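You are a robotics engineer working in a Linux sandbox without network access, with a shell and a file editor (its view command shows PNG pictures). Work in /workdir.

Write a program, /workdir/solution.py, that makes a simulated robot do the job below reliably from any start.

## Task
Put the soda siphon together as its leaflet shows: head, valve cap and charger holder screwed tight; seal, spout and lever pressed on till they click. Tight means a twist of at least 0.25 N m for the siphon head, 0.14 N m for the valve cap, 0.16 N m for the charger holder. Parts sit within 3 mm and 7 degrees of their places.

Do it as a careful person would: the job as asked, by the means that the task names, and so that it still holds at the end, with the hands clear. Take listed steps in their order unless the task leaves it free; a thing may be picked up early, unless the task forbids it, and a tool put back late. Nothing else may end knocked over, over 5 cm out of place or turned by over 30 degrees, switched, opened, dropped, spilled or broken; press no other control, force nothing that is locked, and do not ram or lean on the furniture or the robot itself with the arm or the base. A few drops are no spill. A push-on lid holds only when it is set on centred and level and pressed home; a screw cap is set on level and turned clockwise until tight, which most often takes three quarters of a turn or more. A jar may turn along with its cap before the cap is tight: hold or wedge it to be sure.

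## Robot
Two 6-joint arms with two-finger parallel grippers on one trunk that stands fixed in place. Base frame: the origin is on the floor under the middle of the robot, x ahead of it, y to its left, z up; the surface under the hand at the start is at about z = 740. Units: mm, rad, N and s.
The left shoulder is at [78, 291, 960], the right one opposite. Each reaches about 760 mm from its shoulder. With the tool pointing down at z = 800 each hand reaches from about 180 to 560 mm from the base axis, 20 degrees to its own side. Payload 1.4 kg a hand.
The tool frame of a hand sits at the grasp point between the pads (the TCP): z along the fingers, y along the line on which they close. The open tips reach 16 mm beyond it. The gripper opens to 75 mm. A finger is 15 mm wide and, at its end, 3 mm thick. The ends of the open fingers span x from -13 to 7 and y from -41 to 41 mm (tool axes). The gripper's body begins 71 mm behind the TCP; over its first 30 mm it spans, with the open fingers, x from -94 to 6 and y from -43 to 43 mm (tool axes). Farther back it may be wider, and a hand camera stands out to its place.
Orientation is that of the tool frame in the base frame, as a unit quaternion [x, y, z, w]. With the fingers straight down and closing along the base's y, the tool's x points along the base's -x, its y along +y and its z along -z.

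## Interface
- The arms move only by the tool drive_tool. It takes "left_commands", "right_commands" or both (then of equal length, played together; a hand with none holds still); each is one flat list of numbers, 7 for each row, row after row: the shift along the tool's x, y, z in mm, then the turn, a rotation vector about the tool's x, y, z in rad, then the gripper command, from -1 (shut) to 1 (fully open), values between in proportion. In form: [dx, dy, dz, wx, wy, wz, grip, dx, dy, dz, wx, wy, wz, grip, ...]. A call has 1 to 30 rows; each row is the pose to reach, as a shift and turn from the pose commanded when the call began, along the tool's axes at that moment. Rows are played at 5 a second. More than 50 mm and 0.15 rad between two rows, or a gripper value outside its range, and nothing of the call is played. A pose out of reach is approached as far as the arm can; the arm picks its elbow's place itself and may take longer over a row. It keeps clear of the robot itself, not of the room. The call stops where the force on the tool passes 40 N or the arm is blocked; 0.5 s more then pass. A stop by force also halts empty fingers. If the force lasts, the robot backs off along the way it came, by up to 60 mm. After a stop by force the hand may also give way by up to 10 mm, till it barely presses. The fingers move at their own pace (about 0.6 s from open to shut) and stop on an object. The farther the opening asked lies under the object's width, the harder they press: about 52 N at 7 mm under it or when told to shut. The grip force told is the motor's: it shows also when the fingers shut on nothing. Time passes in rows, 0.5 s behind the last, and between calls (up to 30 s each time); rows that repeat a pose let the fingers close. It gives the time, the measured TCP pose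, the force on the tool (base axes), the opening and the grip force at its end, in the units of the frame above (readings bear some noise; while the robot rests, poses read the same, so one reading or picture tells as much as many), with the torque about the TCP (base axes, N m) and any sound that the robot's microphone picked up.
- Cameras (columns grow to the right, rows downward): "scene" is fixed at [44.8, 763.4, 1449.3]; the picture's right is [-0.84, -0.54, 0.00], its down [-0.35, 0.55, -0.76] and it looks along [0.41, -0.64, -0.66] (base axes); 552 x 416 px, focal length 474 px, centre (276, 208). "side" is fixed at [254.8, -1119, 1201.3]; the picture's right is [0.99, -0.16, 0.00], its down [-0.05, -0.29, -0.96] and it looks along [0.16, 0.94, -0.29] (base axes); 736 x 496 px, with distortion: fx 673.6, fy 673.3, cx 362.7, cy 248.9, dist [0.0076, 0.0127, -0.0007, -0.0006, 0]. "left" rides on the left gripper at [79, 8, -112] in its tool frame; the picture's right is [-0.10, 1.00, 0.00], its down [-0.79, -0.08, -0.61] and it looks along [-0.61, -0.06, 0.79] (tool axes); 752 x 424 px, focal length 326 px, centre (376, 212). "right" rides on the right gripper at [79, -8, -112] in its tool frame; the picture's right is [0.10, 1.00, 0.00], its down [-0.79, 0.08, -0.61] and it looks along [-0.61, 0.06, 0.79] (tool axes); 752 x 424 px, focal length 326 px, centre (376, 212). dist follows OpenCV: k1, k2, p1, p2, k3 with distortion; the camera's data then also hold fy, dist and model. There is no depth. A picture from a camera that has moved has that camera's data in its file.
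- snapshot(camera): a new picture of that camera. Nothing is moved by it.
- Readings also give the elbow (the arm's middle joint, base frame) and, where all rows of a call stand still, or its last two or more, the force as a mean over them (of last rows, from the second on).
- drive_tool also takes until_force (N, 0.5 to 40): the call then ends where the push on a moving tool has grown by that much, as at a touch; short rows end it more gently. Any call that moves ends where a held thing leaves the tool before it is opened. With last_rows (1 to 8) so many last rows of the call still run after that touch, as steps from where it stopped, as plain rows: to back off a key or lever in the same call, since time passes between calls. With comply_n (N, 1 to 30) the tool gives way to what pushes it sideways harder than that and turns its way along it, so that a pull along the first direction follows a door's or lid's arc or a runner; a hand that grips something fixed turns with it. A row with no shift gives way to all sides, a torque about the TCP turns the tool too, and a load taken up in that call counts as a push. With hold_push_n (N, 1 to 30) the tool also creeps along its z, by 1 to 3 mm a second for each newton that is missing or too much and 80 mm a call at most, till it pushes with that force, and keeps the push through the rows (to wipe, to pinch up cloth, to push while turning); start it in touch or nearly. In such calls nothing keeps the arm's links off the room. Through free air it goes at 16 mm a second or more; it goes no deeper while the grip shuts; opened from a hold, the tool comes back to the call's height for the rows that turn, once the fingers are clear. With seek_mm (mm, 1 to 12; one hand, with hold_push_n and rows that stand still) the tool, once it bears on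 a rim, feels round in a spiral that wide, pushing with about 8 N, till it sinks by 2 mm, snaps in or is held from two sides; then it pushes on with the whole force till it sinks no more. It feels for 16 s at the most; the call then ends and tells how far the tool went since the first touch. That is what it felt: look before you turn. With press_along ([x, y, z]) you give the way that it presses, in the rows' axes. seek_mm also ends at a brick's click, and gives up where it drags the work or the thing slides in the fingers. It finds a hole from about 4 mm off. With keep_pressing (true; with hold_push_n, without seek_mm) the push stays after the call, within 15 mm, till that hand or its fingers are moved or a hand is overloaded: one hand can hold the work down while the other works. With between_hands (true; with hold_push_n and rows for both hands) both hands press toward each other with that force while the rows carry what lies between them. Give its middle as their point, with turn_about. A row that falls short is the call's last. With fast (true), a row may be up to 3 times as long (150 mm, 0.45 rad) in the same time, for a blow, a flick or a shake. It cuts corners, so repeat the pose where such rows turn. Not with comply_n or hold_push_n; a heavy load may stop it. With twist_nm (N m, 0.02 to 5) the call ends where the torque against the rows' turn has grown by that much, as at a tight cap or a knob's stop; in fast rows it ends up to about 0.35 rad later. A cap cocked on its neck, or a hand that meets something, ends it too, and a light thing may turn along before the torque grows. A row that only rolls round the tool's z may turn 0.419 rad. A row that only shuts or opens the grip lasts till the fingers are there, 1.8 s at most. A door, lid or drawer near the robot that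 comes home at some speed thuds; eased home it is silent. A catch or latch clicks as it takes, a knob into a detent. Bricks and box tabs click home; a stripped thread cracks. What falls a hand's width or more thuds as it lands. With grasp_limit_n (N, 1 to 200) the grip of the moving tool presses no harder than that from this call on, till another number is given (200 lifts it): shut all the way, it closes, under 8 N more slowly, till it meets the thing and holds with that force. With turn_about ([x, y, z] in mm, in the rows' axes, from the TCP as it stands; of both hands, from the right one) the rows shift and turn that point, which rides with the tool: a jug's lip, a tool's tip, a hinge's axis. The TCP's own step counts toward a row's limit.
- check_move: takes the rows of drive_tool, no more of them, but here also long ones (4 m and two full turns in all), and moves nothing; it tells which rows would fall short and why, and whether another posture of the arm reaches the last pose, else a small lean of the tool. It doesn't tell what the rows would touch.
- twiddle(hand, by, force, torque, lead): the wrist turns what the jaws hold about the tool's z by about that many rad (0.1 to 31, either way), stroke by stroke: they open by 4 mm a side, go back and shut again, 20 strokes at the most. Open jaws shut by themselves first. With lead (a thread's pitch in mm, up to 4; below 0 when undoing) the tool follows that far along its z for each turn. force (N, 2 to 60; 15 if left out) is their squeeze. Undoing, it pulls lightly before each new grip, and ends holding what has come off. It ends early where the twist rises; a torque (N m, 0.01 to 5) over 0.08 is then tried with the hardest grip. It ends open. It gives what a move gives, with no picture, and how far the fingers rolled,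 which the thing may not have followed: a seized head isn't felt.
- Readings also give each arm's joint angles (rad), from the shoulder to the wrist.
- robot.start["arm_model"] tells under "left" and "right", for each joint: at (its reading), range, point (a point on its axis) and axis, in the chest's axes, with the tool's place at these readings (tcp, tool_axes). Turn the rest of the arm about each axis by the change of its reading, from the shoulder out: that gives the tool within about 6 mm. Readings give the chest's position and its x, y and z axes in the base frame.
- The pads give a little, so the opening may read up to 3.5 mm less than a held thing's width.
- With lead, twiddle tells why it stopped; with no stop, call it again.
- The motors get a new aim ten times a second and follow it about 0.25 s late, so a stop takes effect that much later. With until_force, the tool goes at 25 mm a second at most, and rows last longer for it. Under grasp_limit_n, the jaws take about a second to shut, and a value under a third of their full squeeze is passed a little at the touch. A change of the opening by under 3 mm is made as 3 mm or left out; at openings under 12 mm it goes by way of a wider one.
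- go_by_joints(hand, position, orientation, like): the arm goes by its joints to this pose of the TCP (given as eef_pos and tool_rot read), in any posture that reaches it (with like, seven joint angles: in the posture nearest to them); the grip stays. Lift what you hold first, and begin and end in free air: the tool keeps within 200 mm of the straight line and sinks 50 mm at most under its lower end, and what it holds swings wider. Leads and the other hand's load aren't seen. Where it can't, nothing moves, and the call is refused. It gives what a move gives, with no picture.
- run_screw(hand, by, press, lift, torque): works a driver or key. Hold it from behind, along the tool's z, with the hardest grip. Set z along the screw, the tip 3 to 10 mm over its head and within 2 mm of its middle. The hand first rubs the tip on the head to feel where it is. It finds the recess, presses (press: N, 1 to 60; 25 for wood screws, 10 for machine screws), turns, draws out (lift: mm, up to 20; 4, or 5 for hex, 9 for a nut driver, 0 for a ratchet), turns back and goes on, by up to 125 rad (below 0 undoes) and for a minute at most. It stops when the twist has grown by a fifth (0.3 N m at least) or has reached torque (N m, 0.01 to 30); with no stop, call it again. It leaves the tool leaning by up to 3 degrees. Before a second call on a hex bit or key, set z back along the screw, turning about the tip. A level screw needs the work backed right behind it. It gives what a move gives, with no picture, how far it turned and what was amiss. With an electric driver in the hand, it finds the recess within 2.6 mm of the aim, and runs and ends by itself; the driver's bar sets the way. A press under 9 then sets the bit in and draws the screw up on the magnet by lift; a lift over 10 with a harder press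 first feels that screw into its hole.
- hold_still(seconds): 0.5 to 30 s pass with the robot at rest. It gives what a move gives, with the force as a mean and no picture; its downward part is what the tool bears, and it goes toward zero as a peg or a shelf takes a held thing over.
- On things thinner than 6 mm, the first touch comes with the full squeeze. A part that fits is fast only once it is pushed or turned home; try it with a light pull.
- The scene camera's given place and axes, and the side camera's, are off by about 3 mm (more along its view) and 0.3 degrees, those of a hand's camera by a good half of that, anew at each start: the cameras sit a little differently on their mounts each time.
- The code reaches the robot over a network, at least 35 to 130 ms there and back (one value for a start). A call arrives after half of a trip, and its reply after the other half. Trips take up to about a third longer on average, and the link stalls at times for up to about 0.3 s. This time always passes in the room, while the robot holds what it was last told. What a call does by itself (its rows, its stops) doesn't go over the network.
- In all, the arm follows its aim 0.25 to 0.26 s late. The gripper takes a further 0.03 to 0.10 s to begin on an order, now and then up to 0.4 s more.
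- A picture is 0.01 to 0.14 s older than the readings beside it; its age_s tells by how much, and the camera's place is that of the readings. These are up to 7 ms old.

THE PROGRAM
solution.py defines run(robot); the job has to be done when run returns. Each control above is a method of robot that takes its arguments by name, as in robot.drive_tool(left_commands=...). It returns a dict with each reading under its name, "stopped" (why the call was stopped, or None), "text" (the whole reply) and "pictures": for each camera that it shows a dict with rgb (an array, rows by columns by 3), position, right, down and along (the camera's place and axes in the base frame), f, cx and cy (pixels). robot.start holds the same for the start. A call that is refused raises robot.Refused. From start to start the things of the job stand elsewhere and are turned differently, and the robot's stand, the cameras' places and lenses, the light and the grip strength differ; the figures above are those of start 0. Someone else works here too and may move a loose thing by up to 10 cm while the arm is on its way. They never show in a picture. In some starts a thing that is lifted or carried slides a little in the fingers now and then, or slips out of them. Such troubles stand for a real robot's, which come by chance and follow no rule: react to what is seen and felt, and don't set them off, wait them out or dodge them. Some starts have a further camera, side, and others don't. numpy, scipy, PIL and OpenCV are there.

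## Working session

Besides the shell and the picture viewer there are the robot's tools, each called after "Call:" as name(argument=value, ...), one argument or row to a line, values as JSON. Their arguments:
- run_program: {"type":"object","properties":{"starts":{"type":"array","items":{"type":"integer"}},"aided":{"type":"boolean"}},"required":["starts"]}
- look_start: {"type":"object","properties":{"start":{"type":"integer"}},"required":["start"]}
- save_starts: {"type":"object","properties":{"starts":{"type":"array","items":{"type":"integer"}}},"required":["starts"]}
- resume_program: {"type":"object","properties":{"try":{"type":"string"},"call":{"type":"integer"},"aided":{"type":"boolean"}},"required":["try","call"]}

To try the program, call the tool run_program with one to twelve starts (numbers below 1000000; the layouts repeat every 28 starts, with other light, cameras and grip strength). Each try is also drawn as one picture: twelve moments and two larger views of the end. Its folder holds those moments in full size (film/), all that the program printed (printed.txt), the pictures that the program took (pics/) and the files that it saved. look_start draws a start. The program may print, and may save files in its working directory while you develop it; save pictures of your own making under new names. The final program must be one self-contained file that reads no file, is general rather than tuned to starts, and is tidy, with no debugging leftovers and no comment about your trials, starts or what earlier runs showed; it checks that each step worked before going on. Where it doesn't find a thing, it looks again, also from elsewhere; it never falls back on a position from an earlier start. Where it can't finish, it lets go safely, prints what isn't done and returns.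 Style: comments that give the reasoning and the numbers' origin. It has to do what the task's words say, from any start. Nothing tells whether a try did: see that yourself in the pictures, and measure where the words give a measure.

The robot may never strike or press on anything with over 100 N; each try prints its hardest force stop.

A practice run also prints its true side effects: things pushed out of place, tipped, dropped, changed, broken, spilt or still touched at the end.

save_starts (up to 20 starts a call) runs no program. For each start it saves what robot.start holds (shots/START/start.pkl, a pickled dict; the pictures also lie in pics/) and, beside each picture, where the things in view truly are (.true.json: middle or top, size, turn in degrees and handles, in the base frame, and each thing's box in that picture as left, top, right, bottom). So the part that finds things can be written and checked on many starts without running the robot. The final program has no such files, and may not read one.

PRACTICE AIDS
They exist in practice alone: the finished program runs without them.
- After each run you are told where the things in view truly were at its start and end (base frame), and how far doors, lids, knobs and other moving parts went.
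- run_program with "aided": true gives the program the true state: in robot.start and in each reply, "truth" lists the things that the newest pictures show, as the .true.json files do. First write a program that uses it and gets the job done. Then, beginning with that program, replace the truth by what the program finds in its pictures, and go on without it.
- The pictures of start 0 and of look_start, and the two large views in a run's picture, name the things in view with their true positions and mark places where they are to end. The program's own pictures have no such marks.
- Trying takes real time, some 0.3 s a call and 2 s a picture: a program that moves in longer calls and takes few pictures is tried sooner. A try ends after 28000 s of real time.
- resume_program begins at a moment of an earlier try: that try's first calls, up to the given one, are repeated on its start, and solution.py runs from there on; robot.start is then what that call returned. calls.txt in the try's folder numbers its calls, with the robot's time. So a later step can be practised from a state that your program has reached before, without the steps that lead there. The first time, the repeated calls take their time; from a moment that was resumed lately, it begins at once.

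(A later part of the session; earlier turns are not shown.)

```bash
cd /workdir && cat src/h_plans.py src/b_parts.py
```

```text
# ---------------------------------------------------------------------------
# Where each part goes, and how to hold it on the way
# ---------------------------------------------------------------------------

@dataclass
class Seat:
    parent: str
    T: np.ndarray  # the fitted part's pose on its parent
    entry: float  # how far above that it first meets anything
    rim: float = -99.0  # the height on the fitted part that fingers have to stay above
    loose: float = 0.0  # how far above its place it stands till it is screwed or pressed home


SEATS = {
    "collar": Seat("bottle", shift(z=157.8), 27.2),
    "sleeve": Seat("bottle", shift(z=129), 56, 56),
    "riser": Seat("bottle", shift(z=15.8), 172.3, 172.3),
    "gasket": Seat("bottle", shift(z=191.2), 5, -2),
    "head": Seat("bottle", shift(z=171), 28, loose=9),
    "piston": Seat("head", shift(z=40), 22, 22),
    "spring": Seat("head", shift(z=47.5), 28, 14.5),
    "cap": Seat("head", shift(z=52), 12, loose=4.5),
    "spout": Seat("head", pose(SPOUT_PIN) @ shift(z=40) @ turn("z", 180), 11.5, 0, 3),
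    "seal": Seat("head", pose(INLET) @ shift(z=40), 9.5, 8.7, 3),
    "charger": Seat("head", pose(INLET) @ shift(z=40), 9.7),
    "holder": Seat("head", pose(INLET) @ shift(z=40), 64, loose=6),
    "lever": Seat("head", pose(LEVER_PIN) @ shift(z=40) @ turn("z", -90), 11.5, 0, 3),
}


@dataclass
class Hold:
    """A place where a part can be gripped."""
    frame: np.ndarray  # on the part, midway between the pads; they close along its y
    width: float
    round: bool = True  # whether they may as well close along any other line square to its z
    cost: float = 0.0


HOLDS = {
    "bottle": [Hold(shift(z=175), 35.2)],
    "collar": [Hold(shift(z=6), 56), Hold(shift(z=9), 56, cost=0.5)],
    "sleeve": [Hold(shift(z=57.4), 34.8), Hold(shift(z=46), 24.6, cost=1)],
    "riser": [Hold(shift(z=173.8), 31.6), Hold(shift(z=148), 8, cost=1)],
    "gasket": [Hold(shift(z=5), 34), Hold(shift(z=7), 34, cost=0.5)],
    "head": [Hold(shift(z=52), 22.4)],
    "piston": [Hold(shift(z=31), 4.8), Hold(shift(z=17), 4.8, cost=1)],
    "spring": [Hold(shift(z=9.5), 11.6)],
    "cap": [Hold(shift(z=9), 32)],
    "spout": [Hold(shift(z=10), 15.4)],
    "seal": [Hold(shift(z=10), 19)],
    "charger": [Hold(shift(z=46), 17.6)],
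    "holder": [Hold(shift(z=48), 29.6)],
    "lever": [Hold(shift(z=38), 15.8), Hold(shift(z=20), 15.8), Hold(shift(62, 0, 40.6) @ turn("x", 90), 6.4, False, 1)],
}

PLAY = 7.0  # between each open finger and the part
BACK = 45.0  # the straight approach to a grasp
HOVER = 10.0  # above a part's entry, where the way through free air ends
SPINS = ROUND | {"head"}  # these may be set down turned any way about their own axis


@dataclass
class Grasp:
    hand: str
    T: np.ndarray  # the tool's pose on the part
    hold: Hold
    cost: float = 0.0

    @property
    def opening(self):
        return min(self.hold.width + 2 * PLAY, OPEN)


@dataclass
class Family:
    """Grasps between which a held part changes by no more than a spin that doesn't matter."""
    hold: Hold
    cost: float
    poses: np.ndarray


@functools.cache
def families(name):
    """All grasps in which the fingers meet a part only where they should."""
    found, (heights, backs, thick) = [], np.array(FINGER_SECTIONS[::-1]).T
    for hold, lean, depth in itertools.product(HOLDS[name], range(-170, 181, 10), (9, 6, 3.5)):
        poses = (hold.frame @ spins(10 if hold.round else 180) @ turn("y", -lean) @ DOWN @ shift(-1, 0, depth - 16))
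        tried = poses[:1] if name in ROUND else poses
        x, y, z = np.moveaxis((SHAPES[name].skin - tried[:, None, :3, 3]) @ tried[:, :3, :3], -1, 0)
        between = (x < 7) & (z < 17) & (x > np.interp(z, heights, backs) - 1)
        out = np.abs(y) - hold.width / 2
        bad = (between & (out > 0.5) & (out < PLAY + np.interp(z, heights, thick) + 3)) | ((z < -60) & (x < 15) & (x > -105))
        poses = poses[np.broadcast_to(~bad.any(axis=1), len(poses))]
        found += [Family(hold, hold.cost + (9 - depth) / 5, group)
                  for group in ([poses] if name in SPINS else poses[:, None]) if len(group)]
    return found


@functools.cache
def spins(step):
    return np.array([turn("z", degrees) for degrees in range(0, 360, step)])


def strain(q, margin=0.05):
    """The cost of postures so near a limit of the arm."""
    spare = leeway(q)
    return np.where(spare < margin, np.inf, 25 * np.maximum(0.35 - spare, 0) ** 2)


def crowding(clearance, margin=2.5):
    return np.inf if clearance < margin else (NEAR - clearance) ** 2 / 60


def cheapest(costs, further, tries):
    """The least sum of a cost and a further one that is slow to reckon, and its index; None if all are infinite.

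    It gives up after so many tries once something will do, else after five times as many.
    """
    best, chosen = np.inf, None
    for count, index in enumerate(np.argsort(costs)):
        if costs[index] >= best or count >= tries * (5 if chosen is None else 1):
            break
        cost = costs[index] + further(index)
        if cost < best:
            best, chosen = cost, index
    return best, chosen


def release_height(name, T, width):
    """How far above its seat a part has to be let go, so that the fingers stay off the rim."""
    points = apply(T, hand_points("left", round(width), False)[0])
    lowest = points[np.linalg.norm(points[:, :2], axis=1) < 22, 2].min(initial=999)
    return max(SEATS[name].rim + 1 - lowest, SEATS[name].loose)


class Station:
    """A pose in which a part is taken or left, with what that costs in each of some families of grasps.

    A subclass tells which poses the tool passes through there, and what else speaks against a grasp.
    A plan keeps full margins; once the part is in hand, a small share of them has to do.
    """

    def __init__(self, planner, rooms, name, T, kinds, share=1.0):
        self.planner, self.rooms, self.name, self.T, self.kinds, self.known = planner, rooms, name, T, kinds, {}
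        self.share = share
        self.starts = np.cumsum([0] + [len(family.poses) for family in kinds])
        self.poses = np.concatenate([family.poses for family in kinds])
        bias = self.bias() + np.repeat(planner.whim(len(kinds)), np.diff(self.starts))
        fine, self.costs = np.isfinite(bias), {hand: bias.copy() for hand in rooms}
        way = self.way(fine)
        for hand, costs in self.costs.items():
            costs[fine] += strain(planner.posture(hand, way), 0.07 * share - 0.02).max(axis=0, initial=0)
        self.rough = np.array([np.minimum.reduceat(costs, self.starts[:-1]) for costs in self.costs.values()])

    def least(self, extra=0.0):
        """The cost of the best grasp of all, given extra costs by hand and family."""
        hands, count = list(self.rooms), len(self.kinds)
        return cheapest((self.rough + extra + [family.cost for family in self.kinds]).ravel(), lambda index: (
            self.best(hands[index // count], index % count)[0] - self.rough.flat[index]), 8)[0]

    def best(self, hand, kind):
        """The cost and the tool's pose on the part for the best of a family, the things around allowed for."""
        def further(index):
            clearance = NEAR
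            for T in self.way([self.starts[kind] + index])[:, 0]:
                opening = min(self.kinds[kind].hold.width + 2 * self.play, OPEN)
                clearance = min(clearance, self.rooms[hand].clearance(T, self.planner.posture(hand, T), opening))
                if clearance < 2.5 * self.share:
                    break
            return crowding(clearance, 2.5 * self.share)

        if (hand, kind) not in self.known:
            cost, index = cheapest(self.costs[hand][self.starts[kind]:self.starts[kind + 1]], further, 4)
            self.known[hand, kind] = cost, None if index is None else self.kinds[kind].poses[index]
        return self.known[hand, kind]


class OnTable(Station):
    play = PLAY

    def bias(self):
        """Best are fingers that point down and close on a level line."""
        tools = self.T @ self.poses
        slant, down = np.abs(tools[:, 2, 1]), -tools[:, 2, 2]
        tips = tools[:, 2] @ (6, 0, 16, 1)
        fine = (down > 0.25 * self.share) & (slant < 0.7 - 0.1 * self.share) & (tips > TABLE + 0.7 * self.share)
        return np.where(fine, 3 * slant + 2 * (1 - down), np.inf)

    def way(self, which):
        tools = self.T @ self.poses[which]
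        return np.array([tools, tools @ shift(z=-BACK / 2), tools @ shift(z=-BACK), shift(z=25) @ tools])


class OnSeat(Station):
    play = 3.0

    def bias(self):
        self.low = np.repeat([release_height(self.name, family.poses[0], family.hold.width) for family in self.kinds],
                             np.diff(self.starts))
        return np.where(self.low <= SEATS[self.name].entry - 1 - 2 * self.share, self.low / 15, np.inf)

    def way(self, which):
        tools, entry = self.T @ self.poses[which], SEATS[self.name].entry
        low = tools.copy()
        low[:, 2, 3] += self.low[which] + 3
        return np.array([low, low @ shift(z=-15), low @ shift(z=-35), shift(z=entry / 2 + HOVER) @ tools,
                         shift(z=entry + HOVER) @ tools])


def rough_transfer(start, end):
    """Hands by families: the cost of taking a part from one station to another, the things around left aside."""
    return start.rough + end.rough + [family.cost for family in start.kinds]


def transfer(start, end):
    """The best grasp that takes a part from one station to another, or None."""
    hands, count = list(start.rooms), len(start.kinds)

    def further(index):
        row, kind = divmod(index, count)
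        there = end.best(hands[row], kind)[0] - end.rough[row, kind]
        return there if np.isinf(there) else there + start.best(hands[row], kind)[0] - start.rough[row, kind]

    cost, index = cheapest(rough_transfer(start, end).ravel(), further, 30)
    if index is not None:
        hand, kind = hands[index // count], index % count
        return Grasp(hand, start.best(hand, kind)[1], start.kinds[kind].hold, cost)


class Planner(Arms):
    def __init__(self, robot):
        super().__init__(robot)
        self.setbacks = 0

    def whim(self, count):
        """Costs by chance, which grow with each setback in a step, so that what failed isn't just repeated."""
        return 0.5 * max(self.setbacks - 1, 0) * self.chance.random(count)

    def seat(self, name):
        return self.pose(SEATS[name].parent) @ SEATS[name].T

    def height(self, name):
        """How far a part is above its seat."""
        return (inv(self.seat(name)) @ self.pose(name))[2, 3]

    def rooms(self, *but):
        """What each arm has to keep clear of while the other is parked."""
        return {hand: Room(self, hand, OTHER[hand], *but) for hand in SIDE}

    def free_spots(self, name, radius):
        """Places on bare table with room for a thing, well apart, the best first."""
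        inland = CELL * (cv2.distanceTransform(np.uint8(self.vacant), cv2.DIST_L2, 5) - 0.5)
        free = cKDTree(np.vstack([apply(self.pose(other), SHAPES[other].skin)[:, :2]
                                  for other in self.things() if self.root(other) != name])).query(PLACES)[0]
        costs = np.maximum(65 + radius - free, 0) ** 2 / 900
        costs += np.linalg.norm((PLACES - (320 if name == "bottle" else 390, 0)) * (1, 0.8), axis=2) / 40
        if name == "bottle":
            # Up at the head, the fingers can point down only within 385 mm of a shoulder.
            costs += np.maximum(np.linalg.norm(np.abs(PLACES) - shoulder("left")[:2], axis=2) - 370, 0) / 15
        costs[(np.minimum(free, inland) < radius + 15) | (PLACES[..., 0] < 250)] = np.inf
        while np.isfinite(costs).any():
            spot = PLACES.reshape(-1, 2)[costs.argmin()]
            costs[np.linalg.norm(PLACES - spot, axis=2) < 90] = np.inf
            yield spot

    def plan(self, name, share=1.0):
        """The grasp in which to lift a part, and the station to set it down at first if no good grasp also fits it."""
        rooms, kinds = self.rooms(), families(name)
        here = OnTable(self, rooms, name, self.pose(name), kinds, share)
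        seat = OnSeat(self, rooms, name, self.seat(name), kinds, share)
        direct = transfer(here, seat)
        if direct and direct.cost < 6:
            return direct, None
        rooms, radius = self.rooms(name), SHAPES[name].radius
        stops = [OnTable(self, rooms, name, resting(name, tilt, *spot, degrees), kinds)
                 for spot in itertools.islice(self.free_spots(name, radius), 5) for tilt in SETTLED[name]
                 for degrees in ([0] if name in SPINS and tilt % 180 == 0 else range(0, 360, 30))]

        def further(index):
            legs = transfer(here, stops[index]), transfer(stops[index], seat)
            return sum(leg.cost if leg else np.inf for leg in legs) - rough[index]

        rough = np.array([rough_transfer(here, stop).min() + rough_transfer(stop, seat).min() for stop in stops])
        cost, index = cheapest(rough, further, 6)
        # Setting a part down on the way has to be worth it.
        if index is None or (direct and direct.cost < cost / 2 + 3):
            return direct, None
        return transfer(here, stops[index]), stops[index]

    def viewpoint(self, hand, spot, radius, across=None, drop=0):
        """A pose from which a hand's camera sees a spot well, at a wide angle to another line of sight if given."""
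        # A large thing is seen from farther off, and one on the table also from higher up, clear of its neighbours.
        low = spot[2] < TABLE + 60
        others, wide, steepness = self.bodies(hand), max(radius - 35, 0) / 3 + 6 * low, 55 if low else 35
        targets = spot + np.mgrid[-1:2, -1:2, -1:2].reshape(3, -1).T * (radius / 2, radius / 2, 5)
        # The spot is put in the upper half of the picture, which the fingers leave free.
        fars, holds = zip(*[(far, shift(z=-far) @ turn("z", roll) @ turn("x", -up) @ turn("y", aside)
                             @ inv(camera_mount(hand))) for far in np.array((150, 190, 240, 310)) + 9 * wide
                            for roll in range(0, 360, 30) for aside, up in ((0, 18), (-28, 14), (28, 14))])
        poses, costs = [], []
        for around, down in itertools.product(range(0, 360, 15), (20, 35, 50, 65)):
            sight = turn("z", around) @ turn("y", 90 + down)
            rays = targets - (spot - 200 * sight[:3, 2])
            depth, _ = cast(others, spot - 200 * sight[:3, 2], unit(rays))
            cost = 5 * np.mean(depth < np.linalg.norm(rays, axis=1) - 2 * radius) + abs(down - steepness) / (30 if low else 60)
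            if across is not None:
                cost += 3 * (unit(across[:2]) @ unit(sight[:2, 2])) ** 2
            poses.extend(pose(spot) @ sight @ holds)
            costs.extend(cost + np.array(fars) / 80)
        room, postures = Room(self, hand, drop=drop), self.posture(hand, np.array(poses))

        def further(index):
            clearance = room.clearance(poses[index], postures[index], OPEN, True) - wide
            return np.inf if clearance < 18 else max(35 - clearance, 0) / 20

        index = cheapest(costs + strain(postures) + self.whim(len(costs)), further, 200)[1]
        return None if index is None else poses[index]


# ---------------------------------------------------------------------------
# The parts. Each is drawn upright as it is fitted, its origin at the middle of its lower end.
# Sizes (mm) were measured by fitting these outlines to close pictures from several sides.
# ---------------------------------------------------------------------------

NOTHING, BLUE, RED, ORANGE, YELLOW, BRASS, GREEN, BLACK, WHITE, SLATE, METAL, THREAD, WOOD, PAPER, ROBOT = range(15)


def tube(colour, radius, a, b):
    """A round rod from a to b."""
    length = math.dist(a, b)
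    return Lathe(colour, [(0, 0), (radius, 0), (radius, length), (0, length)], a, np.subtract(b, a), creases=False)


def head_arm(degrees, length, half_width, rounding):
    """One of the three flat arms of the head, with rounded corners at its end."""
    plan = [(10, half_width)] + [(length - rounding * (1 - math.cos(a)), half_width - rounding * (1 - math.sin(a)))
                                 for a in np.radians([0, 30, 60, 90])]
    corners = [(x, side * y, z) for x, y in plan for side in (-1, 1) for z in (29.2, 39.95)]
    return Block(GREEN, apply(turn("z", degrees), corners))


def head_pin(at):
    return Lathe(BRASS, [(0, 40), (3.8, 40), (3.8, 49.6), (2.9, 51.4), (0, 51.4)], at)


INLET, SPOUT_PIN, LEVER_PIN = (51.4, 0, 0), (-37.7, 0, 0), (0, 32.6, 0)
SPOUT_PATH = [(0, 0, 20), (0, 0, 26.2), (4.9, 0, 31.8), (29, 0, 32.6), (47, 0, 7.9)]

SHAPES = {
    "bottle": Shape(ring(BLACK, 0, 44.6, 0, 17),
                    Lathe(METAL, [(0, 1), (44, 1), *[(17 + 27 * math.cos(a), 119.5 + 38.3 * math.sin(a))
                                                     for a in np.radians(range(0, 91, 15))], (0, 157.8)], creases=False),
                    ring(METAL, 12.9, 17.6, 157.8, 171), ring(THREAD, 12.9, 17.7, 171, 185), step=7),
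    "collar": Shape(ring(BLUE, 18.5, 28, 0, 9)),
    "sleeve": Shape(Lathe(WHITE, [(8.7, 0), (12.3, 0), (12.3, 56), (17.4, 56), (17.4, 59.1), (8.7, 59.1), (8.7, 0)])),
    "riser": Shape(Lathe(YELLOW, [(0, 0), (4, 0), (4, 157.5), (8.4, 172.3), (15.8, 172.3), (15.8, 175.4), (4.9, 175.4),
                                  (4.7, 178.3), (3.3, 180), (0, 180)])),
    "gasket": Shape(ring(RED, 5.7, 17, 0, 5.9)),
    "head": Shape(Lathe(GREEN, [(0, 26), (18.5, 26), (18.5, 0), (23.2, 0), (23.2, 40), (0, 40)]),
                  ring(BRASS, 6.7, 11.2, 40, 62), ring(BRASS, 9.9, 13.3, 40, 49.2, INLET),
                  head_pin(SPOUT_PIN), head_pin(LEVER_PIN),
                  head_arm(0, 64.1, 14.1, 7), head_arm(180, 48.3, 11.3, 5), head_arm(90, 42.1, 8.5, 6), step=4),
    "piston": Shape(Lathe(BRASS, [(0, 0), (6.3, 0), (6.3, 6.7), (2.4, 6.7), (2.4, 33), (1.8, 35.6), (0, 35.6)]), step=3),
    "spring": Shape(ring(METAL, 4.4, 5.8, 0, 12.8), step=3),
    "cap": Shape(Lathe(BLACK, [(12, 0), (16, 0), (16, 15), (3.3, 15), (3.3, 12.5), (12, 12.5), (12, 0)]), step=4),
    "spout": Shape(Lathe(METAL, [(0, 14), (4, 14), (4, 0), (7.7, 0), (7.7, 20), (0, 20)]),
                   *[tube(METAL, 4.2, a, b) for a, b in zip(SPOUT_PATH, SPOUT_PATH[1:])], step=4),
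    "seal": Shape(ring(ORANGE, 4.3, 9.5, 0, 9.7), step=3),
    "charger": Shape(Lathe(SLATE, [(0, 0), (4.2, 0), (4.2, 9.8), (8.9, 18), (8.9, 55.6), (7.4, 61), (4.4, 64),
                                   (0, 64)]), step=4),
    "holder": Shape(Lathe(GREEN, [(0, 69), (11.2, 68.9), (11.2, 12), (14.2, 11.9), (14.2, 0), (17.3, 0), (17.3, 12.3),
                                  (14.8, 12.4), (14.8, 68), (10, 73), (0, 73)])),
    "lever": Shape(Lathe(BLACK, [(0, 14), (4, 14), (4, 0), (7.9, 0), (7.9, 44), (0, 44)]),
                   Block(BLACK, [(x, side * w, z) for x, w in ((0, 7), (73, 10.3), (77, 6.2))
                                 for side in (-1, 1) for z in (37.4, 43.8)]), step=4),
    # Not parts, but in the way: the draining block, and the A3 leaflet that leans back by 27 degrees.
    "block": Shape(box(WOOD, (-90, 90), (-28, 28), (0, 38)), step=8),
    "leaflet": Shape(Block(PAPER, [(x + d, y, z) for x, z in ((0, 0), (134, 265)) for d in (0, 2) for y in (-210, 210)]),
                     step=14),
}

ROUND = set(SHAPES) - {"head", "spout", "lever", "block", "leaflet"}

# How each may rest on the table, as its turn about its x axis; the usual way first. The odd angles
# are those of a part lying on its wide end and its narrow one.
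RESTS = {
    "bottle": [0], "collar": [0], "sleeve": [0, 84.8, 180], "riser": [86], "gasket": [0], "head": [0],
    "piston": [0, 98.4], "spring": [0, 90], "cap": [0, 180, 90], "spout": [92, -92], "seal": [0, 90],
    "charger": [0, 90], "holder": [92.6, 0], "lever": [90, -90], "block": [0], "leaflet": [0],
}

# The rests in which a part may be set down on its way: it stays put, and can be taken up again.
SETTLED = {name: RESTS[name] if name in ("spout", "lever") else RESTS[name][:1] for name in RESTS} | {
    "sleeve": [0, 84.8], "charger": [90], "holder": [92.6, 0], "cap": [0, 90], "piston": [0, 98.4]}


def resting(name, tilt, x, y, degrees):
    """The pose of a thing on the table with its middle over (x, y)."""
    T = turn("z", degrees) @ turn("x", tilt)
    middle = apply(T, SHAPES[name].middle)
    return shift(x - middle[0], y - middle[1], TABLE - apply(T, SHAPES[name].skin)[:, 2].min()) @ T
```

```bash
cd /workdir && cat src/j_fasten.py src/k_job.py
```

```text
# ---------------------------------------------------------------------------
# Screwing and pressing
# ---------------------------------------------------------------------------

# Where each screwed part is gripped, and the twist (N m) that the task asks for.
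THREADS = {"head": (Hold(shift(z=53), 22.4), 0.25), "cap": (Hold(shift(z=11), 32), 0.14),
           "holder": (Hold(shift(z=62), 29.6), 0.16)}
# Where each part that clicks is pressed. Spout and lever are gripped, since they lock at whatever bearing they have
# when they click. The seal ends flush with its ring, so the fingertips, 10 mm apart, just bear on it.
CLICKS = {"spout": Hold(shift(z=13), 15.4, False), "seal": Hold(shift(z=9.7), 10), "lever": Hold(shift(z=39), 15.8, False)}


def from_above(middle, degrees, lean, depth):
    """Tool poses that lean about the pads' line, with the fingertips so deep beyond a point."""
    return pose(middle) @ np.array([turn("z", a) for a in degrees]) @ turn("y", -lean) @ DOWN @ shift(-1, 0, depth - 16)


class Fastener(Fitter):
    def downward(self, hand, force):
        """A push from the fingertips that ends well within the bottle's foot, and so can't tip it."""
        way = self.pose("bottle")[:3, 3] - apply(self.pose(hand), (0, 0, 12))
        return force * unit(way * (0.7, 0.7, 1))

    def stroke(self, name, degrees=None):
        """The cost, hand, first tool pose on the seat, and sweep of the best stroke that turns a screwed part.

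        With degrees, it is the whole siphon that is to turn so far, with this part for a handle.
        """
        hold, options = THREADS[name][0], []
        middle = apply(self.seat(name) @ shift(z=self.height(name) if name in self.seated else 0), hold.frame[:3, 3])
        axis = self.pose("bottle")[:3, 3] if degrees else middle
        sweeps = np.arange(0, min(degrees or 150, 150) + 10, 10)
        turns = pose(axis) @ np.array([turn("z", -a) for a in sweeps]) @ pose(-axis)
        for hand, room in self.rooms(name).items():
            for lean in (10, 15, 20, 25, 35):
                firsts = from_above(middle, range(0, 360, 10), lean, 8)
                poses = turns[:, None] @ firsts
                postures = self.posture(hand, np.array([poses, shift(z=-10) @ poses, poses @ shift(z=-20)]))
                free = leeway(postures).min(axis=0) > 0.08
                clear = [within and room.clearance(T, q, hold.width + 2 * PLAY) > 3
                         for T, q, within in zip(firsts, postures[0, 0], free[0])]
                free &= [np.roll(clear, 0 if degrees else k) for k in range(len(sweeps))]
                sweep = 10 * free.cumprod(axis=0).sum(axis=0) - 10
                if sweep.max() >= min(40, sweeps[-1]):
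                    first = np.flatnonzero(sweep == sweep.max())
                    options.append(((sweeps[-1] - sweep.max()) / 30 + lean / 15, hand,
                                    inv(self.seat(name)) @ firsts[first[len(first) // 2]], sweep.max()))
        return min(options, key=lambda option: option[0], default=(np.inf, None, None, 0))

    def reach(self, name, hand, T, opening):
        """Takes a hand to 20 mm short of a pose on the siphon."""
        if hand is None:
            raise Trouble(f"no hand can get at the {name}")
        self.park(OTHER[hand])
        self.grip[hand] = opening
        self.travel(hand, self.seat(name) @ T @ shift(z=-20))

    def turn_siphon(self, degrees):
        """Turns the siphon clockwise on the table by its topmost screwed part, which can't come loose that way."""
        name = [name for name in THREADS if name in self.done][-1]
        width = THREADS[name][0].width
        while degrees > 7:
            _, hand, T, sweep = self.stroke(name, degrees)
            self.reach(name, hand, T, width + 2 * PLAY)
            self.close_in(name, hand, inv(self.pose(name)) @ self.seat(name) @ T, width + 2 * PLAY, (20,))
            self.squeeze(name, hand, width, 200)
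            before = self.pose("head")
            turned = self.spin(hand, self.pose("bottle")[:3, 3], min(sweep, degrees))
            self.local["bottle"] = self.local["bottle"] @ turn("z", -turned)
            self.fingers(hand, width + 2 * PLAY)
            self.withdraw(hand, 25)
            self.loosen("bottle", sigmas((3, 3, 0), (0, 0, 5)))
            seen = self.look([hand], name, "head")
            if not (seen.get(name) or seen.get("head")):
                raise self.miss("bottle")
            degrees -= max((-heading((inv(before) @ self.pose("head"))[:3, 0]) + 20) % 360 - 20, 5)

    def screw(self, name):
        """Screws a part down, stroke by stroke. All three threads take three turns."""
        (hold, torque), seat = THREADS[name], SEATS[name]
        _, hand, T, sweep = self.stroke(name)
        self.reach(name, hand, T, hold.width + 2 * PLAY)
        first, total = (self.seat(name) @ T)[:3, :3], 0
        while total < 1500:
            middle = apply(self.pose(name), hold.frame[:3, 3])
            grasp = inv(self.pose(name)) @ pose(middle, first) @ shift(-1, 0, 8 - 16)
            self.close_in(name, hand, grasp, hold.width + 2 * PLAY, (0,) if total else (20, 0))
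            self.squeeze(name, hand, hold.width, 200)
            # Pressed on the table, the bottle stands a twist of 0.025 N m for each newton.
            self.bear(hand, self.downward(hand, 12))
            middle = apply(self.pose(name), hold.frame[:3, 3])
            turned, tight = self.spin(hand, middle, sweep, twist_nm=0.15), False
            if self.last["stopped"]:
                more, tight = self.tighten(hand, middle, torque)
                turned += more
            self.bear(hand, np.zeros(3))
            self.fingers(hand, hold.width + 2 * PLAY)
            sunk = min(seat.loose * turned / 1080, self.height(name))
            self.local[name] = self.local[name] @ shift(z=-sunk) @ turn("z", -turned)
            self.loosen(name, sigmas((0, 0, 0.3), (0, 0, 5)))
            self.unsettle(name, 3 if tight else 2)
            if tight:
                self.withdraw(hand, 25)
            self.look([hand], name, "head")
            if tight and self.height(name) < seat.loose / 2:
                return
            if tight:
                raise Trouble(f"the {name} jams before it is home")
            self.spin(hand, middle, -turned)
            total += max(turned, 30)
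        self.seated.discard(name)
        raise Trouble(f"the thread of the {name} doesn't take")

    def tighten(self, hand, middle, torque):
        """Twists in small steps up to twice the torque. Tells how far that went and whether the torque was reached.

        The joints' friction puts up to 0.15 N m into the reading, and the bottle turns along before it can do harm.
        """
        self.bear(hand, self.downward(hand, 7 + 55 * torque))
        turned, most = 0, 0
        for _ in range(8):
            turned += self.spin(hand, middle, 2)
            most = max(most, self.last[hand + "_ft_torque"][2])
            if most > 2 * torque + 0.1:
                break
        turned += self.spin(hand, middle, -2)
        return turned, most > torque + 0.15

    def pressing(self, name):
        """The cost, hand and tool pose on the seat that suit pressing a part home."""
        hold, options = CLICKS[name], []
        middle = apply(self.seat(name), hold.frame[:3, 3])
        bearings = np.arange(0, 360, 15 if hold.round else 180) + heading(self.seat(name)[:3, 0])
        poses = np.concatenate([from_above(middle, bearings, lean, 0) for lean in range(-15, 36, 5)])
        poses = poses @ (shift(x=-0.3) if hold.round else shift(z=7))
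        line = unit((self.pose("bottle")[:3, 3] - middle) * (0.7, 0.7, 1))
        for hand, room in self.rooms(name).items():
            postures = self.posture(hand, np.array([poses, shift(z=-15) @ poses, poses @ shift(z=-25)]))
            # The wrist is soft, so it had best lie on the line of the push.
            wrists = poses[:, :3] @ np.r_[-WRIST_TO_TCP, 1] - middle
            costs = strain(postures, 0.1).max(axis=0) + np.linalg.norm(np.cross(wrists, line), axis=1) / 25
            opening = hold.width + (0 if hold.round else 2 * PLAY)
            cost, index = cheapest(costs + self.whim(len(costs)), lambda k: crowding(
                room.clearance(shift(z=4) @ poses[k], postures[0, k], opening)), 20)
            if index is not None:
                options.append((cost, hand, inv(self.seat(name)) @ poses[index]))
        return min(options, key=lambda option: option[0], default=(np.inf, None, None))

    def press(self, name):
        hold, (_, hand, T) = CLICKS[name], self.pressing(name)
        opening = hold.width + (0 if hold.round else 2 * PLAY)
        self.reach(name, hand, T, opening)
        self.watch(hand, apply(self.pose(name), hold.frame[:3, 3]), 25)
        self.unsettle(name, 2)
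        self.look([hand, OTHER[hand]], name, "head")
        if hold.round:
            above = shift(z=self.height(name) + 3)
            self.close_in(name, hand, inv(self.pose(name)) @ self.seat(name) @ above @ T, opening, (4,))
            self.step(hand, -3 * UP, 1)
        else:
            self.close_in(name, hand, T, opening, (8,))
            self.squeeze(name, hand, hold.width, 200)
            self.straighten(name, hand)
        self.push(hand)
        self.fingers(hand, opening)
        self.withdraw(hand, 25)
        if self.clicked:
            self.local[name] = self.local[name] @ shift(z=-self.height(name))
        self.loosen(name, sigmas((0.2, 0.2, 1.5), 2))
        self.unsettle(name, 2)
        if not self.clicked:
            self.check(name, [hand, OTHER[hand]])
            raise Trouble(f"the {name} doesn't click")
        self.look([hand, OTHER[hand]], name, "head")

    def straighten(self, name, hand):
        """Sets a gripped part upright on its pin and turns it to its bearing."""
        for _ in range(5):
            self.loosen(name, sigmas(0.2, 2))
            self.unsettle(name, 0.5)
            seen = self.look([hand, OTHER[hand]], name, "head").get(name)
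            off = gap(self.pose(name), self.seat(name)) * (0, 0, 0, 1, 1, 1)
            if seen and np.abs(off / sigmas(1, (3, 3, 1.5))).max() < 1:
                return
            straight = nudge(self.pose(name), off)
            self.slide(hand, straight @ inv(self.pose(name)) @ self.pose(hand), 4)
            self.local[name] = inv(self.pose("head")) @ straight
        raise Trouble(f"the {name} doesn't come to point the right way")

    def push(self, hand):
        """Pushes ever harder till something clicks, staying under the robot's force stop at 40 N."""
        start, way = apply(self.pose(hand), (0, 0, 16)), self.downward(hand, 1)
        for force in range(6, 60, 3):
            reply = self.bear(hand, force * way)
            slid = np.linalg.norm((apply(self.pose(hand), (0, 0, 16)) - start)[:2]) > 12
            if self.clicked or slid or reply["stopped"] or np.linalg.norm(reply[hand + "_ft_force"]) > 37:
                break
        self.bear(hand, np.zeros(3))


# ---------------------------------------------------------------------------
# The job
# ---------------------------------------------------------------------------

TRIES = 7  # for each step


class Job(Fastener):
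    def effort(self, name):
        """The cost of what is still to do with a part, as the siphon now stands."""
        cost = self.stroke(name)[0] if name in THREADS else self.pressing(name)[0] if name in CLICKS else 0
        if name in self.seated:
            return cost
        rooms, kinds = self.rooms(name), families(name)
        here, seat = OnTable(self, rooms, name, self.pose(name), kinds), OnSeat(self, rooms, name, self.seat(name), kinds)
        # A grasp that can't be had where the part lies can be had after setting it down elsewhere,
        # and what can't be fastened as it stands may yet be after another turn.
        return seat.least(np.minimum(here.rough, np.minimum.reduceat(here.bias(), here.starts[:-1]) + 4)) + min(cost, 12)

    def orient(self, name):
        """Turns the siphon so that a seat off its axis lies well for the hands."""
        if not SEATS[name].T[:2, 3].any():
            return
        start, turns = self.local["bottle"], np.arange(0, 360, 30)

        def turned(index, reckon):
            self.local["bottle"] = start @ turn("z", -turns[index])
            return reckon(name)

        costs = (turns > 0) * 2 + turns / 180 + [turned(index, self.effort) for index in range(len(turns))]
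        _, index = cheapest(costs, lambda index: 0 if name in self.seated or turned(index, self.plan)[0] else 50, 6)
        self.local["bottle"] = start
        if index:
            self.turn_siphon(turns[index])

    def mount(self, name):
        if self.parent[name] == SEATS[name].parent and name not in self.seated:
            self.sits(name, [])
        if self.parent[name] in SIDE and self.setbacks % 3 == 2:
            self.set_down(name)  # a new grasp may do better
        if name not in self.seated:
            if self.parent[name] not in SIDE:
                self.orient(name)
                self.fetch(name)
            self.carry(name)
            self.insert(name)
            self.release(name)
        if name in THREADS or (name in CLICKS and not self.clicked):
            if self.effort(name) > 8:
                self.orient(name)
            (self.screw if name in THREADS else self.press)(name)
        self.done.append(name)

    def back_off(self):
        """Ends any push, and takes the hands out of the work."""
        for hand in SIDE:
            name = self.load(hand)
            if self.force[hand].any():
                self.bear(hand, np.zeros(3))
            if name:
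                self.fingers(hand, 0)
                if not self.grips(hand, self.held[hand].width):
                    T = resting(name, RESTS[name][0], *self.pose(name)[:2, 3], 0)
                    self.add(name, None, T, resting_spread(name, T, 5, 5))
                    self.strayed.add(name)
                    self.held[hand] = name = None
            if name in SEATS and np.linalg.norm(gap(self.pose(name), self.seat(name))[:2]) < 15:
                self.slide(hand, shift(z=max(SEATS[name].entry + HOVER - self.height(name), 0)) @ self.pose(hand), 6)
            elif not name and Room(self, hand).clearance_at(self.q[hand]) < 15:
                self.fingers(hand, self.opening[hand] + PLAY)
                self.withdraw(hand, BACK)

    def recover(self):
        """Finds again what has strayed. Setbacks that go on may come from the siphon having been moved."""
        if self.setbacks % 3 == 0 and "bottle" in self.parent.values():
            self.strayed.add("bottle")
        for name in self.things():
            if name in self.strayed:
                self.seek(name)

    def attempt(self, step, *args):
        """Does a step, starting over from where things stand after each setback."""
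        for self.setbacks in range(TRIES):
            try:
                if self.setbacks:
                    self.back_off()
                    if step != self.finish:
                        self.recover()
                return step(*args)
            except (Trouble, self.robot.Refused) as trouble:
                print(f"Setback: {trouble}.")
        raise Trouble("too many setbacks")

    def finish(self):
        """Leaves both hands empty and clear of everything."""
        self.back_off()
        for hand in SIDE:
            if name := self.load(hand):
                self.set_down(name)
        for hand in SIDE:
            self.grip[hand] = OPEN
            self.park(hand)

    def work(self):
        self.attempt(self.begin)
        self.attempt(self.move_bottle)
        for name in SEATS:
            self.clicked = False
            self.attempt(self.mount, name)


def run(robot):
    job = Job(robot)
    try:
        job.work()
        print("The siphon is put together.")
    except Trouble:
        print("Not done:", ", ".join(name for name in SEATS if name not in job.done))
    try:
        job.attempt(job.finish)
    except Trouble:
        print("Not done: taking the hands clear.")
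```

```bash
cd /workdir && cat src/d_belief.py src/e_pictures.py
```

```text
# ---------------------------------------------------------------------------
# What is known: one Kalman filter over the errors of both arms and the poses of all things
# ---------------------------------------------------------------------------

def sigmas(mm, degrees):
    """Six standard deviations of a twist, from one or three each for shift and turn."""
    return np.r_[np.broadcast_to(mm, 3), np.radians(np.broadcast_to(degrees, 3))]


# What error_terms leaves unexplained: about a millimetre, alike in postures within half a radian.
DRIFT, DRIFT_SPAN = sigmas(0.9, 0.2), 0.8


class Belief:
    """A tree of frames. Each hangs on a parent (None is the table) and has six error states, a twist in itself.

    Every picture ties a camera to the things it shows, so the arms' errors are learnt as the job goes
    on, and the pose of a held part against its seat ends up far better known than either alone.
    """

    def __init__(self):
        self.parent, self.local, self.index = {}, {}, {}
        self.read, self.q, self.terms, self.errors = {}, {}, {}, {}
        self.P = np.zeros((0, 0))
        for hand in SIDE:
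            count = error_terms(hand, JOINT_LOW).shape[1]
            self.errors[hand] = np.zeros(count)
            self.errors[hand][SAG_TERMS] = 2
            self.reserve(hand + " arm", np.eye(count))
            self.add(hand, hand + " arm", pose(), np.diag(DRIFT ** 2))
            self.add(hand + " eye", hand, camera_mount(hand), np.diag(sigmas(1.7, 0.2) ** 2))

    def reserve(self, name, spread):
        if name not in self.index:
            self.index[name] = slice(len(self.P), len(self.P) + len(spread))
            self.P = np.pad(self.P, (0, len(spread)))
        own = self.index[name]
        self.P[own, :] = self.P[:, own] = 0
        self.P[own, own] = spread

    def add(self, name, parent, local, spread):
        self.parent[name], self.local[name] = parent, local
        self.reserve(name, spread)

    def things(self):
        return [name for name in self.parent if name in SHAPES]

    def root(self, name):
        """The hand that carries a thing, or the lowest thing of its stack."""
        while name not in SIDE and self.parent[name]:
            name = self.parent[name]
        return name

    def note(self, hand, T, q):
        """Takes in a reading of an arm."""
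        if hand in self.q:
            keep, own = math.exp(-np.linalg.norm(q - self.q[hand]) / DRIFT_SPAN), self.index[hand]
            self.local[hand] = blend(pose(), self.local[hand], keep)
            self.P[own, :] *= keep
            self.P[:, own] *= keep
            self.P[own, own] += np.diag(DRIFT ** 2) * (1 - keep ** 2)
        self.read[hand], self.q[hand], self.terms[hand] = T, q, error_terms(hand, q)

    def corrected(self, hand, T, terms):
        shift_, turn_ = np.split(terms @ self.errors[hand], 2)
        return nudge(T, np.r_[shift_ + np.cross(turn_, T[:3, 3]), turn_])

    def reading_for(self, hand, goal):
        """What the arm will read when its tool truly is at the goal."""
        T = goal
        for _ in range(3):
            true = self.corrected(hand, T, error_terms(hand, joints(hand, T))) @ self.local[hand]
            T = nudge(T, gap(true, goal))
        return T

    def posture(self, hand, T):
        """Nearly the joint angles for one true pose or many: only the two largest kinds of error are allowed for."""
        errors = self.errors[hand]
        return joints(hand, pose(-errors[6:9] * SHOULDER_ERROR[:3]) @ T) - errors[:6] * OFFSETS

    def pose(self, name):
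        if name is None:
            return pose()
        if name.endswith(" arm"):
            hand = name.split()[0]
            return self.corrected(hand, self.read[hand], self.terms[hand])
        return self.pose(self.parent[name]) @ self.local[name]

    def jacobian(self, name):
        """From the error states to the frame's twist about the base origin."""
        J = np.zeros((6, len(self.P)))
        while name and not name.endswith(" arm"):
            J[:, self.index[name]] = adjoint(self.pose(name))
            name = self.parent[name]
        if name:
            J[:, self.index[name]] = self.terms[name.split()[0]]
        return J

    def relative(self, name, other, frame=None):
        """From the error states to a frame's twist against another, told in the given frame or its own."""
        return adjoint(inv(self.pose(name) if frame is None else frame)) @ (self.jacobian(name) - self.jacobian(other))

    def spread(self, name, other, frame=None):
        H = self.relative(name, other, frame)
        return H @ self.P @ H.T

    def learn(self, H, information, pull):
        """Takes in a measurement of H times the errors, given as its information matrix and vector."""
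        PH = self.P @ H.T
        gain = PH @ np.linalg.inv(np.eye(len(H)) + information @ H @ PH)
        self.P -= gain @ information @ PH.T
        self.P = (self.P + self.P.T) / 2
        change = gain @ pull
        for name in self.parent:
            self.local[name] = moved(self.local[name], change[self.index[name]])
        for hand in SIDE:
            self.errors[hand] += change[self.index[hand + " arm"]]

    def loosen(self, name, noise, frame=None):
        """Admits that a frame may have moved, by six sigmas told in the given frame or its own."""
        A = np.eye(6) if frame is None else adjoint(inv(self.pose(name)) @ frame)
        self.P[self.index[name], self.index[name]] += A @ np.diag(noise ** 2) @ A.T

    def hang(self, name, parent, T, frame, kept, noise):
        """Hangs a thing on a new parent at pose T. Its errors along the kept axes of a frame stay, the others end."""
        rows = adjoint(inv(T) @ frame) @ np.diag(kept) @ self.relative(name, parent, frame)
        own, across = self.index[name], rows @ self.P
        itself = across @ rows.T
        self.P[own, :], self.P[:, own] = across, across.T
        self.P[own, own] = itself
        self.parent[name], self.local[name] = parent, inv(self.pose(parent)) @ T
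        self.loosen(name, noise, frame)


# ---------------------------------------------------------------------------
# Pictures: colours, and fitting a shape's edges to them
# ---------------------------------------------------------------------------

# Ranges of hue (degrees), saturation and brightness, with the table taken as white of brightness 1.
# They hold some 90 % of each colour's pixels in ten lightings. Metal and white have no colour to go by.
COLOURS = {
    BLUE: ((208, 232), (0.38, 1), (0.2, 9)), RED: ((-10, 12), (0.45, 1), (0.35, 9)),
    ORANGE: ((14, 34), (0.48, 1), (0.38, 9)), BRASS: ((30, 70), (0.35, 1), (0.15, 1.25)),
    YELLOW: ((38, 62), (0.38, 1), (0.45, 9)), WOOD: ((26, 46), (0.28, 0.7), (0.4, 9)),
    GREEN: ((120, 178), (0.22, 1), (0.12, 9)), BLACK: ((-60, 300), (0, 0.35), (0, 0.58)),
    SLATE: ((180, 240), (0.07, 0.4), (0.3, 1.15)),
}


def sample(image, uv):
    uv = uv.astype(np.float32)
    return cv2.remap(image, uv[..., 0], uv[..., 1], cv2.INTER_LINEAR, borderMode=cv2.BORDER_REPLICATE)


class Picture:
    def __init__(self, data, T):
        self.rgb, self.T = data["rgb"], T
        self.focus, self.centre = data["f"], np.array([data["cx"], data["cy"]]) - 0.5
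        self.size = np.array(self.rgb.shape[1::-1])
        self.smooth = cv2.GaussianBlur(self.rgb.astype(np.float32), (0, 0), 0.6)
        # Edge strength (saturating) times the cosine and sine of twice the edge's direction: summed along
        # an outline it is high for the right edges and averages out in clutter. Hue counts more than brightness.
        grey = self.smooth.mean(axis=2, keepdims=True)
        mixed = grey + 2 * (self.smooth - grey)
        du, dv = cv2.Sobel(mixed, cv2.CV_32F, 1, 0) / 8, cv2.Sobel(mixed, cv2.CV_32F, 0, 1) / 8
        uu, vv, uv = (du * du).mean(axis=2), (dv * dv).mean(axis=2), (du * dv).mean(axis=2)
        weak = (0.025 * (cv2.blur(grey, (7, 7)) + 30)) ** 2
        self.directions = cv2.GaussianBlur(np.dstack([uu - vv, 2 * uv]) / (uu + vv + weak)[..., None], (0, 0), 0.8)
        self.steep = uu + vv > weak
        self.colours, self.pale, self.bare = {}, None, None

    def balance(self, white):
        """Sorts the pixels by colour, given that of the table."""
        hsv = cv2.cvtColor(self.smooth / np.float32(white), cv2.COLOR_RGB2HSV)
        hsv[..., 0] = (hsv[..., 0] + 60) % 360 - 60
        # In a shadow wider than any part, brightness counts against that of the shaded table.
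        hsv[..., 2] /= np.clip(cv2.morphologyEx(hsv[..., 2], cv2.MORPH_CLOSE, np.ones((91, 91))), 0.15, 1)
        for colour, ranges in COLOURS.items():
            self.colours[colour] = cv2.inRange(hsv, *np.array(ranges, float).T.copy()) // 255
        self.pale = (hsv[..., 1] < 0.22) & (hsv[..., 2] > 0.4)
        self.bare = self.pale & ~self.steep

    @property
    def eye(self):
        return self.T[:3, 3]

    def project(self, points):
        seen = (points - self.eye) @ self.T[:3, :3]
        return self.centre + self.focus * seen[..., :2] / np.maximum(seen[..., 2:], 1)

    def rays(self, uv):
        return unit(np.c_[(uv - self.centre) / self.focus, np.ones(len(uv))]) @ self.T[:3, :3].T

    def inside(self, uv, margin=3):
        return ((uv > margin) & (uv < self.size - 1 - margin)).all(axis=-1)

    def on_plane(self, uv, height):
        """Where pixels meet a level plane; far away if they look above it."""
        rays = self.rays(uv)
        return self.eye + rays * (height - self.eye[2]) / np.minimum(rays[:, 2:], -1e-3)

    def motion(self, T, points):
        """How the pixels of a body's points move with a twist in its frame: points x 2 x 6."""
        to_eye = inv(self.T) @ T
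        seen = apply(to_eye, points)
        along = (np.eye(3)[:2] - (seen[:, :2] / seen[:, 2:])[..., None] * UP) @ to_eye[:3, :3]
        along *= self.focus / seen[:, 2:, None]
        return np.concatenate([along, np.cross(points[:, None], along)], axis=2)

    def find_edges(self, uv, normals, reach):
        """For each point the way along its normal to the likeliest edge within reach, and a weight."""
        steps = np.arange(-reach - 1, reach + 1.01, 0.5)
        line = uv[:, None] + steps[:, None] * normals[:, None]
        profile = sum(sample(self.smooth, line + k * normals[:, None, ::-1] * (-1, 1)) for k in (-1, 0, 1)) / 3
        change = profile[:, 2:] - profile[:, :-2]
        strength = np.sqrt(change.mean(axis=2) ** 2 + 4 * change.var(axis=2)) / (profile.mean(axis=(1, 2))[:, None] + 30)
        before, at, after, steps = strength[:, :-2], strength[:, 1:-1], strength[:, 2:], steps[2:-2]
        score = np.sqrt(at) * np.exp(-(steps / reach) ** 2) * ((at > before) & (at >= after))
        best = np.arange(len(uv)), score.argmax(axis=1)
        way = steps[best[1]] + 0.25 * (before - after)[best] / np.minimum((before - 2 * at + after)[best], -1e-6)
        weight = np.clip((at[best] - 0.012) / 0.04, 0, 1) * (score[best] > 0)
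        return np.where(weight > 0, way, 0), weight


class Outline:
    """The edges of a body that a picture should show, with the body's colour to either side of each."""

    def __init__(self, picture, shape, T, others):
        pixel = max(np.linalg.norm(apply(T, shape.middle) - picture.eye), 60) / picture.focus
        points, tangents = shape.edges(T, picture.eye, 2.5 * pixel)
        world = apply(T, points)
        uv = picture.project(world)
        ahead = picture.project(world + 0.1 * tangents @ T[:3, :3].T) - uv
        normals = unit(ahead[:, ::-1] * (-1, 1) + 1e-12)
        keep = picture.inside(uv) & (np.linalg.norm(ahead, axis=1) > 0.02 / pixel)
        points, uv, normals, far = points[keep], uv[keep], normals[keep], np.linalg.norm(world[keep] - picture.eye, axis=1)
        rays = picture.rays(np.vstack([uv, uv - 1.5 * normals, uv + 1.5 * normals, uv - 4 * normals, uv + 4 * normals]))
        depth, colour = (a.reshape(3, -1) for a in shape.cast(T, picture.eye, rays[:3 * len(uv)]))
        behind, _ = cast(others, picture.eye, rays)
        behind = behind.reshape(5, -1)
        own = depth[0] > far - 0.3
        # Where two solids meet flush there is no edge, and the gripper's creases aren't modelled.
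        with np.errstate(invalid="ignore"):
            flush = (colour[1] == colour[2]) & ((np.abs(depth[1] + depth[2] - 2 * far) < 0.4 * pixel) | (colour[1] == ROBOT))
        own &= ~flush & (colour[1:].max(axis=0) > 0)
        keep = own & (behind.min(axis=0) > far - 1.5)
        if (colour == WHITE).any():  # white on a burnt-out table has no edge to show
            keep &= sum(sample(picture.smooth, (uv + k * normals)[None])[0].max(axis=1) < 247 for k in (-2, 2)) > 0
        self.shown = keep.sum() / max(own.sum(), 1) * len(uv) / max(len(world), 1)
        self.points, self.uv, self.normals = points[keep], uv[keep], normals[keep]
        self.sides = (colour[1:] * (depth[1:] < behind[1:3])).T[keep]
        self.outward = (self.sides[:, 0] > 0) * 1.0 - (self.sides[:, 1] > 0)
        self.weight = np.where(self.sides[:, 0] == self.sides[:, 1], 0.5, 1.0)

    def __len__(self):
        return len(self.points)


def agreement(picture, outline, uv, reach):
    """Edge and colour agreement (each up to 1) of an outline at these pixels, for all shifts within reach."""
    def summed(image, at, weights):
        at = np.round(at).astype(int)
        low, span = at.min(axis=0), 2 * reach + 1
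        patch = cv2.warpAffine(image, np.c_[np.eye(2), reach - low], tuple((np.ptp(at, axis=0) + span).tolist()),
                               flags=cv2.INTER_NEAREST).astype(np.float32)
        u, v = (at - low).T
        windows = np.lib.stride_tricks.sliding_window_view(patch, (span, span), axis=(0, 1))[v, u]
        return np.tensordot(weights.astype(np.float32), windows, weights.ndim)

    (nu, nv), share = outline.normals.T, outline.weight / outline.weight.sum()
    edges = summed(picture.directions, uv, np.c_[nu * nu - nv * nv, 2 * nu * nv] * share[:, None])
    colours = np.zeros_like(edges)
    beside = uv[:, None] + outline.normals[:, None] * np.array([-1.5, 1.5])[:, None]
    for colour in set(outline.sides.ravel()) & set(picture.colours):
        within = outline.sides == colour
        without = ~within & within[:, ::-1]
        weights = (within - without * within.sum() / max(without.sum(), 1)) / np.count_nonzero(outline.sides)
        colours += summed(picture.colours[colour], (beside + without[..., None] * (beside - uv[:, None]))[within | without],
                          weights[within | without])
    return edges, colours


class Fit:
    """The pose near T at which a shape best matches a picture, given the spread of its twist against the camera."""

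    def __init__(self, picture, shape, T, spread, others):
        self.picture, self.shape, self.start, self.others = picture, shape, T, others
        values, vectors = np.linalg.eigh(spread)
        self.root = vectors * np.sqrt(np.maximum(values, 1e-12))
        self.T, self.off, self.edges, self.colour = T, np.zeros(6), 0.0, 0.0
        self.tinted = all(solid.colour in COLOURS for solid in shape.solids)
        self.outline = Outline(picture, shape, T, others)
        if len(self.outline) >= 8:
            self.search()
            self.refine()

    def at(self, off):
        """The pose for an offset told in sigmas."""
        return moved(self.start, self.root @ off)

    def search(self):
        """Tries all likely shifts in the picture, for a few of the likely turns and sizes."""
        motion = self.picture.motion(self.start, self.outline.points) @ self.root
        slide = motion.mean(axis=0)
        _, sizes, ways = np.linalg.svd(slide)
        reach = int(min(3 * sizes[0] + 1, 70))
        _, bends, modes = np.linalg.svd((motion @ ways[2:].T).reshape(-1, 4) / math.sqrt(len(motion)), full_matrices=False)
        counts = np.minimum((bends[:2] * 1.2).astype(int), (6, 2))
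        to_off = slide.T @ np.linalg.inv(slide @ slide.T + 0.1 * np.eye(2))
        offs = np.dstack(np.mgrid[-reach:reach + 1, -reach:reach + 1][::-1]) @ to_off.T
        best = -np.inf
        for steps in np.ndindex(*(2 * counts + 1)):
            bend = (steps - counts) / (counts + 0.5) * 2.7 @ modes[:2] @ ways[2:]
            uv = self.picture.project(apply(self.at(bend), self.outline.points))
            score = sum(agreement(self.picture, self.outline, uv, reach)) - 0.012 * ((offs + bend) ** 2).sum(axis=2)
            if score.max() > best:
                best, self.off = score.max(), bend + offs[np.unravel_index(score.argmax(), score.shape)]

    def refine(self):
        """Robust least squares on the edges nearby. Leaves the measurement as information and pull."""
        picture, nuisance = self.picture, np.zeros(3)
        for step, reach in enumerate((3.5, 3, 2.5, 2, 1.5, 1.5)):
            self.T = self.at(self.off)
            if step in (0, 3):
                self.outline = outline = Outline(picture, self.shape, self.T, self.others)
                if len(outline) < 8:
                    return
            # Blur and light widen an outline by some 0.25 px and shift it by some 0.1 px, all its points alike.
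            extra = np.c_[0.25 * outline.outward, 0.1 * outline.normals]
            uv = picture.project(apply(self.T, outline.points)) + outline.normals * (extra @ nuisance)[:, None]
            way, found = picture.find_edges(uv, outline.normals, reach)
            # Neighbouring points err alike, so an outline counts as 40 points of 0.3 px at the most.
            weight = outline.weight * found / (1 + (2.5 * way / reach) ** 2) ** 2 * min(1, 40 / len(uv)) / 0.3 ** 2
            J = np.c_[(picture.motion(self.T, outline.points) * outline.normals[..., None]).sum(axis=1), extra]
            A = J.T @ (J * weight[:, None])
            b = J.T @ (weight * way) + A @ np.r_[self.root @ self.off, nuisance]
            out = A[:6, 6:] @ np.linalg.inv(A[6:, 6:] + np.eye(3))
            self.information, self.pull = A[:6, :6] - out @ A[6:, :6], b[:6] - out @ b[6:]
            self.off = np.linalg.solve(self.root.T @ self.information @ self.root + np.eye(6), self.root.T @ self.pull)
            nuisance = np.linalg.solve(A[6:, 6:] + np.eye(3), b[6:] - A[6:, :6] @ self.root @ self.off)
        self.T = self.at(self.off)
        self.edges = np.average(found * (np.abs(way) < 0.9), weights=outline.weight)
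        self.colour = float(agreement(picture, outline, uv, 0)[1][0, 0])

    def apart(self):
        """The share of bare table just outside the outline."""
        outline = self.outline
        around = (outline.uv + 4 * outline.normals * outline.outward[:, None])[outline.outward != 0]
        around = around[np.isinf(self.shape.cast(self.T, self.picture.eye, self.picture.rays(around))[0])]
        u, v = np.clip(around, 0, self.picture.size - 1).astype(int).T
        return self.picture.bare[v, u].sum() / max(len(u), 1)
```

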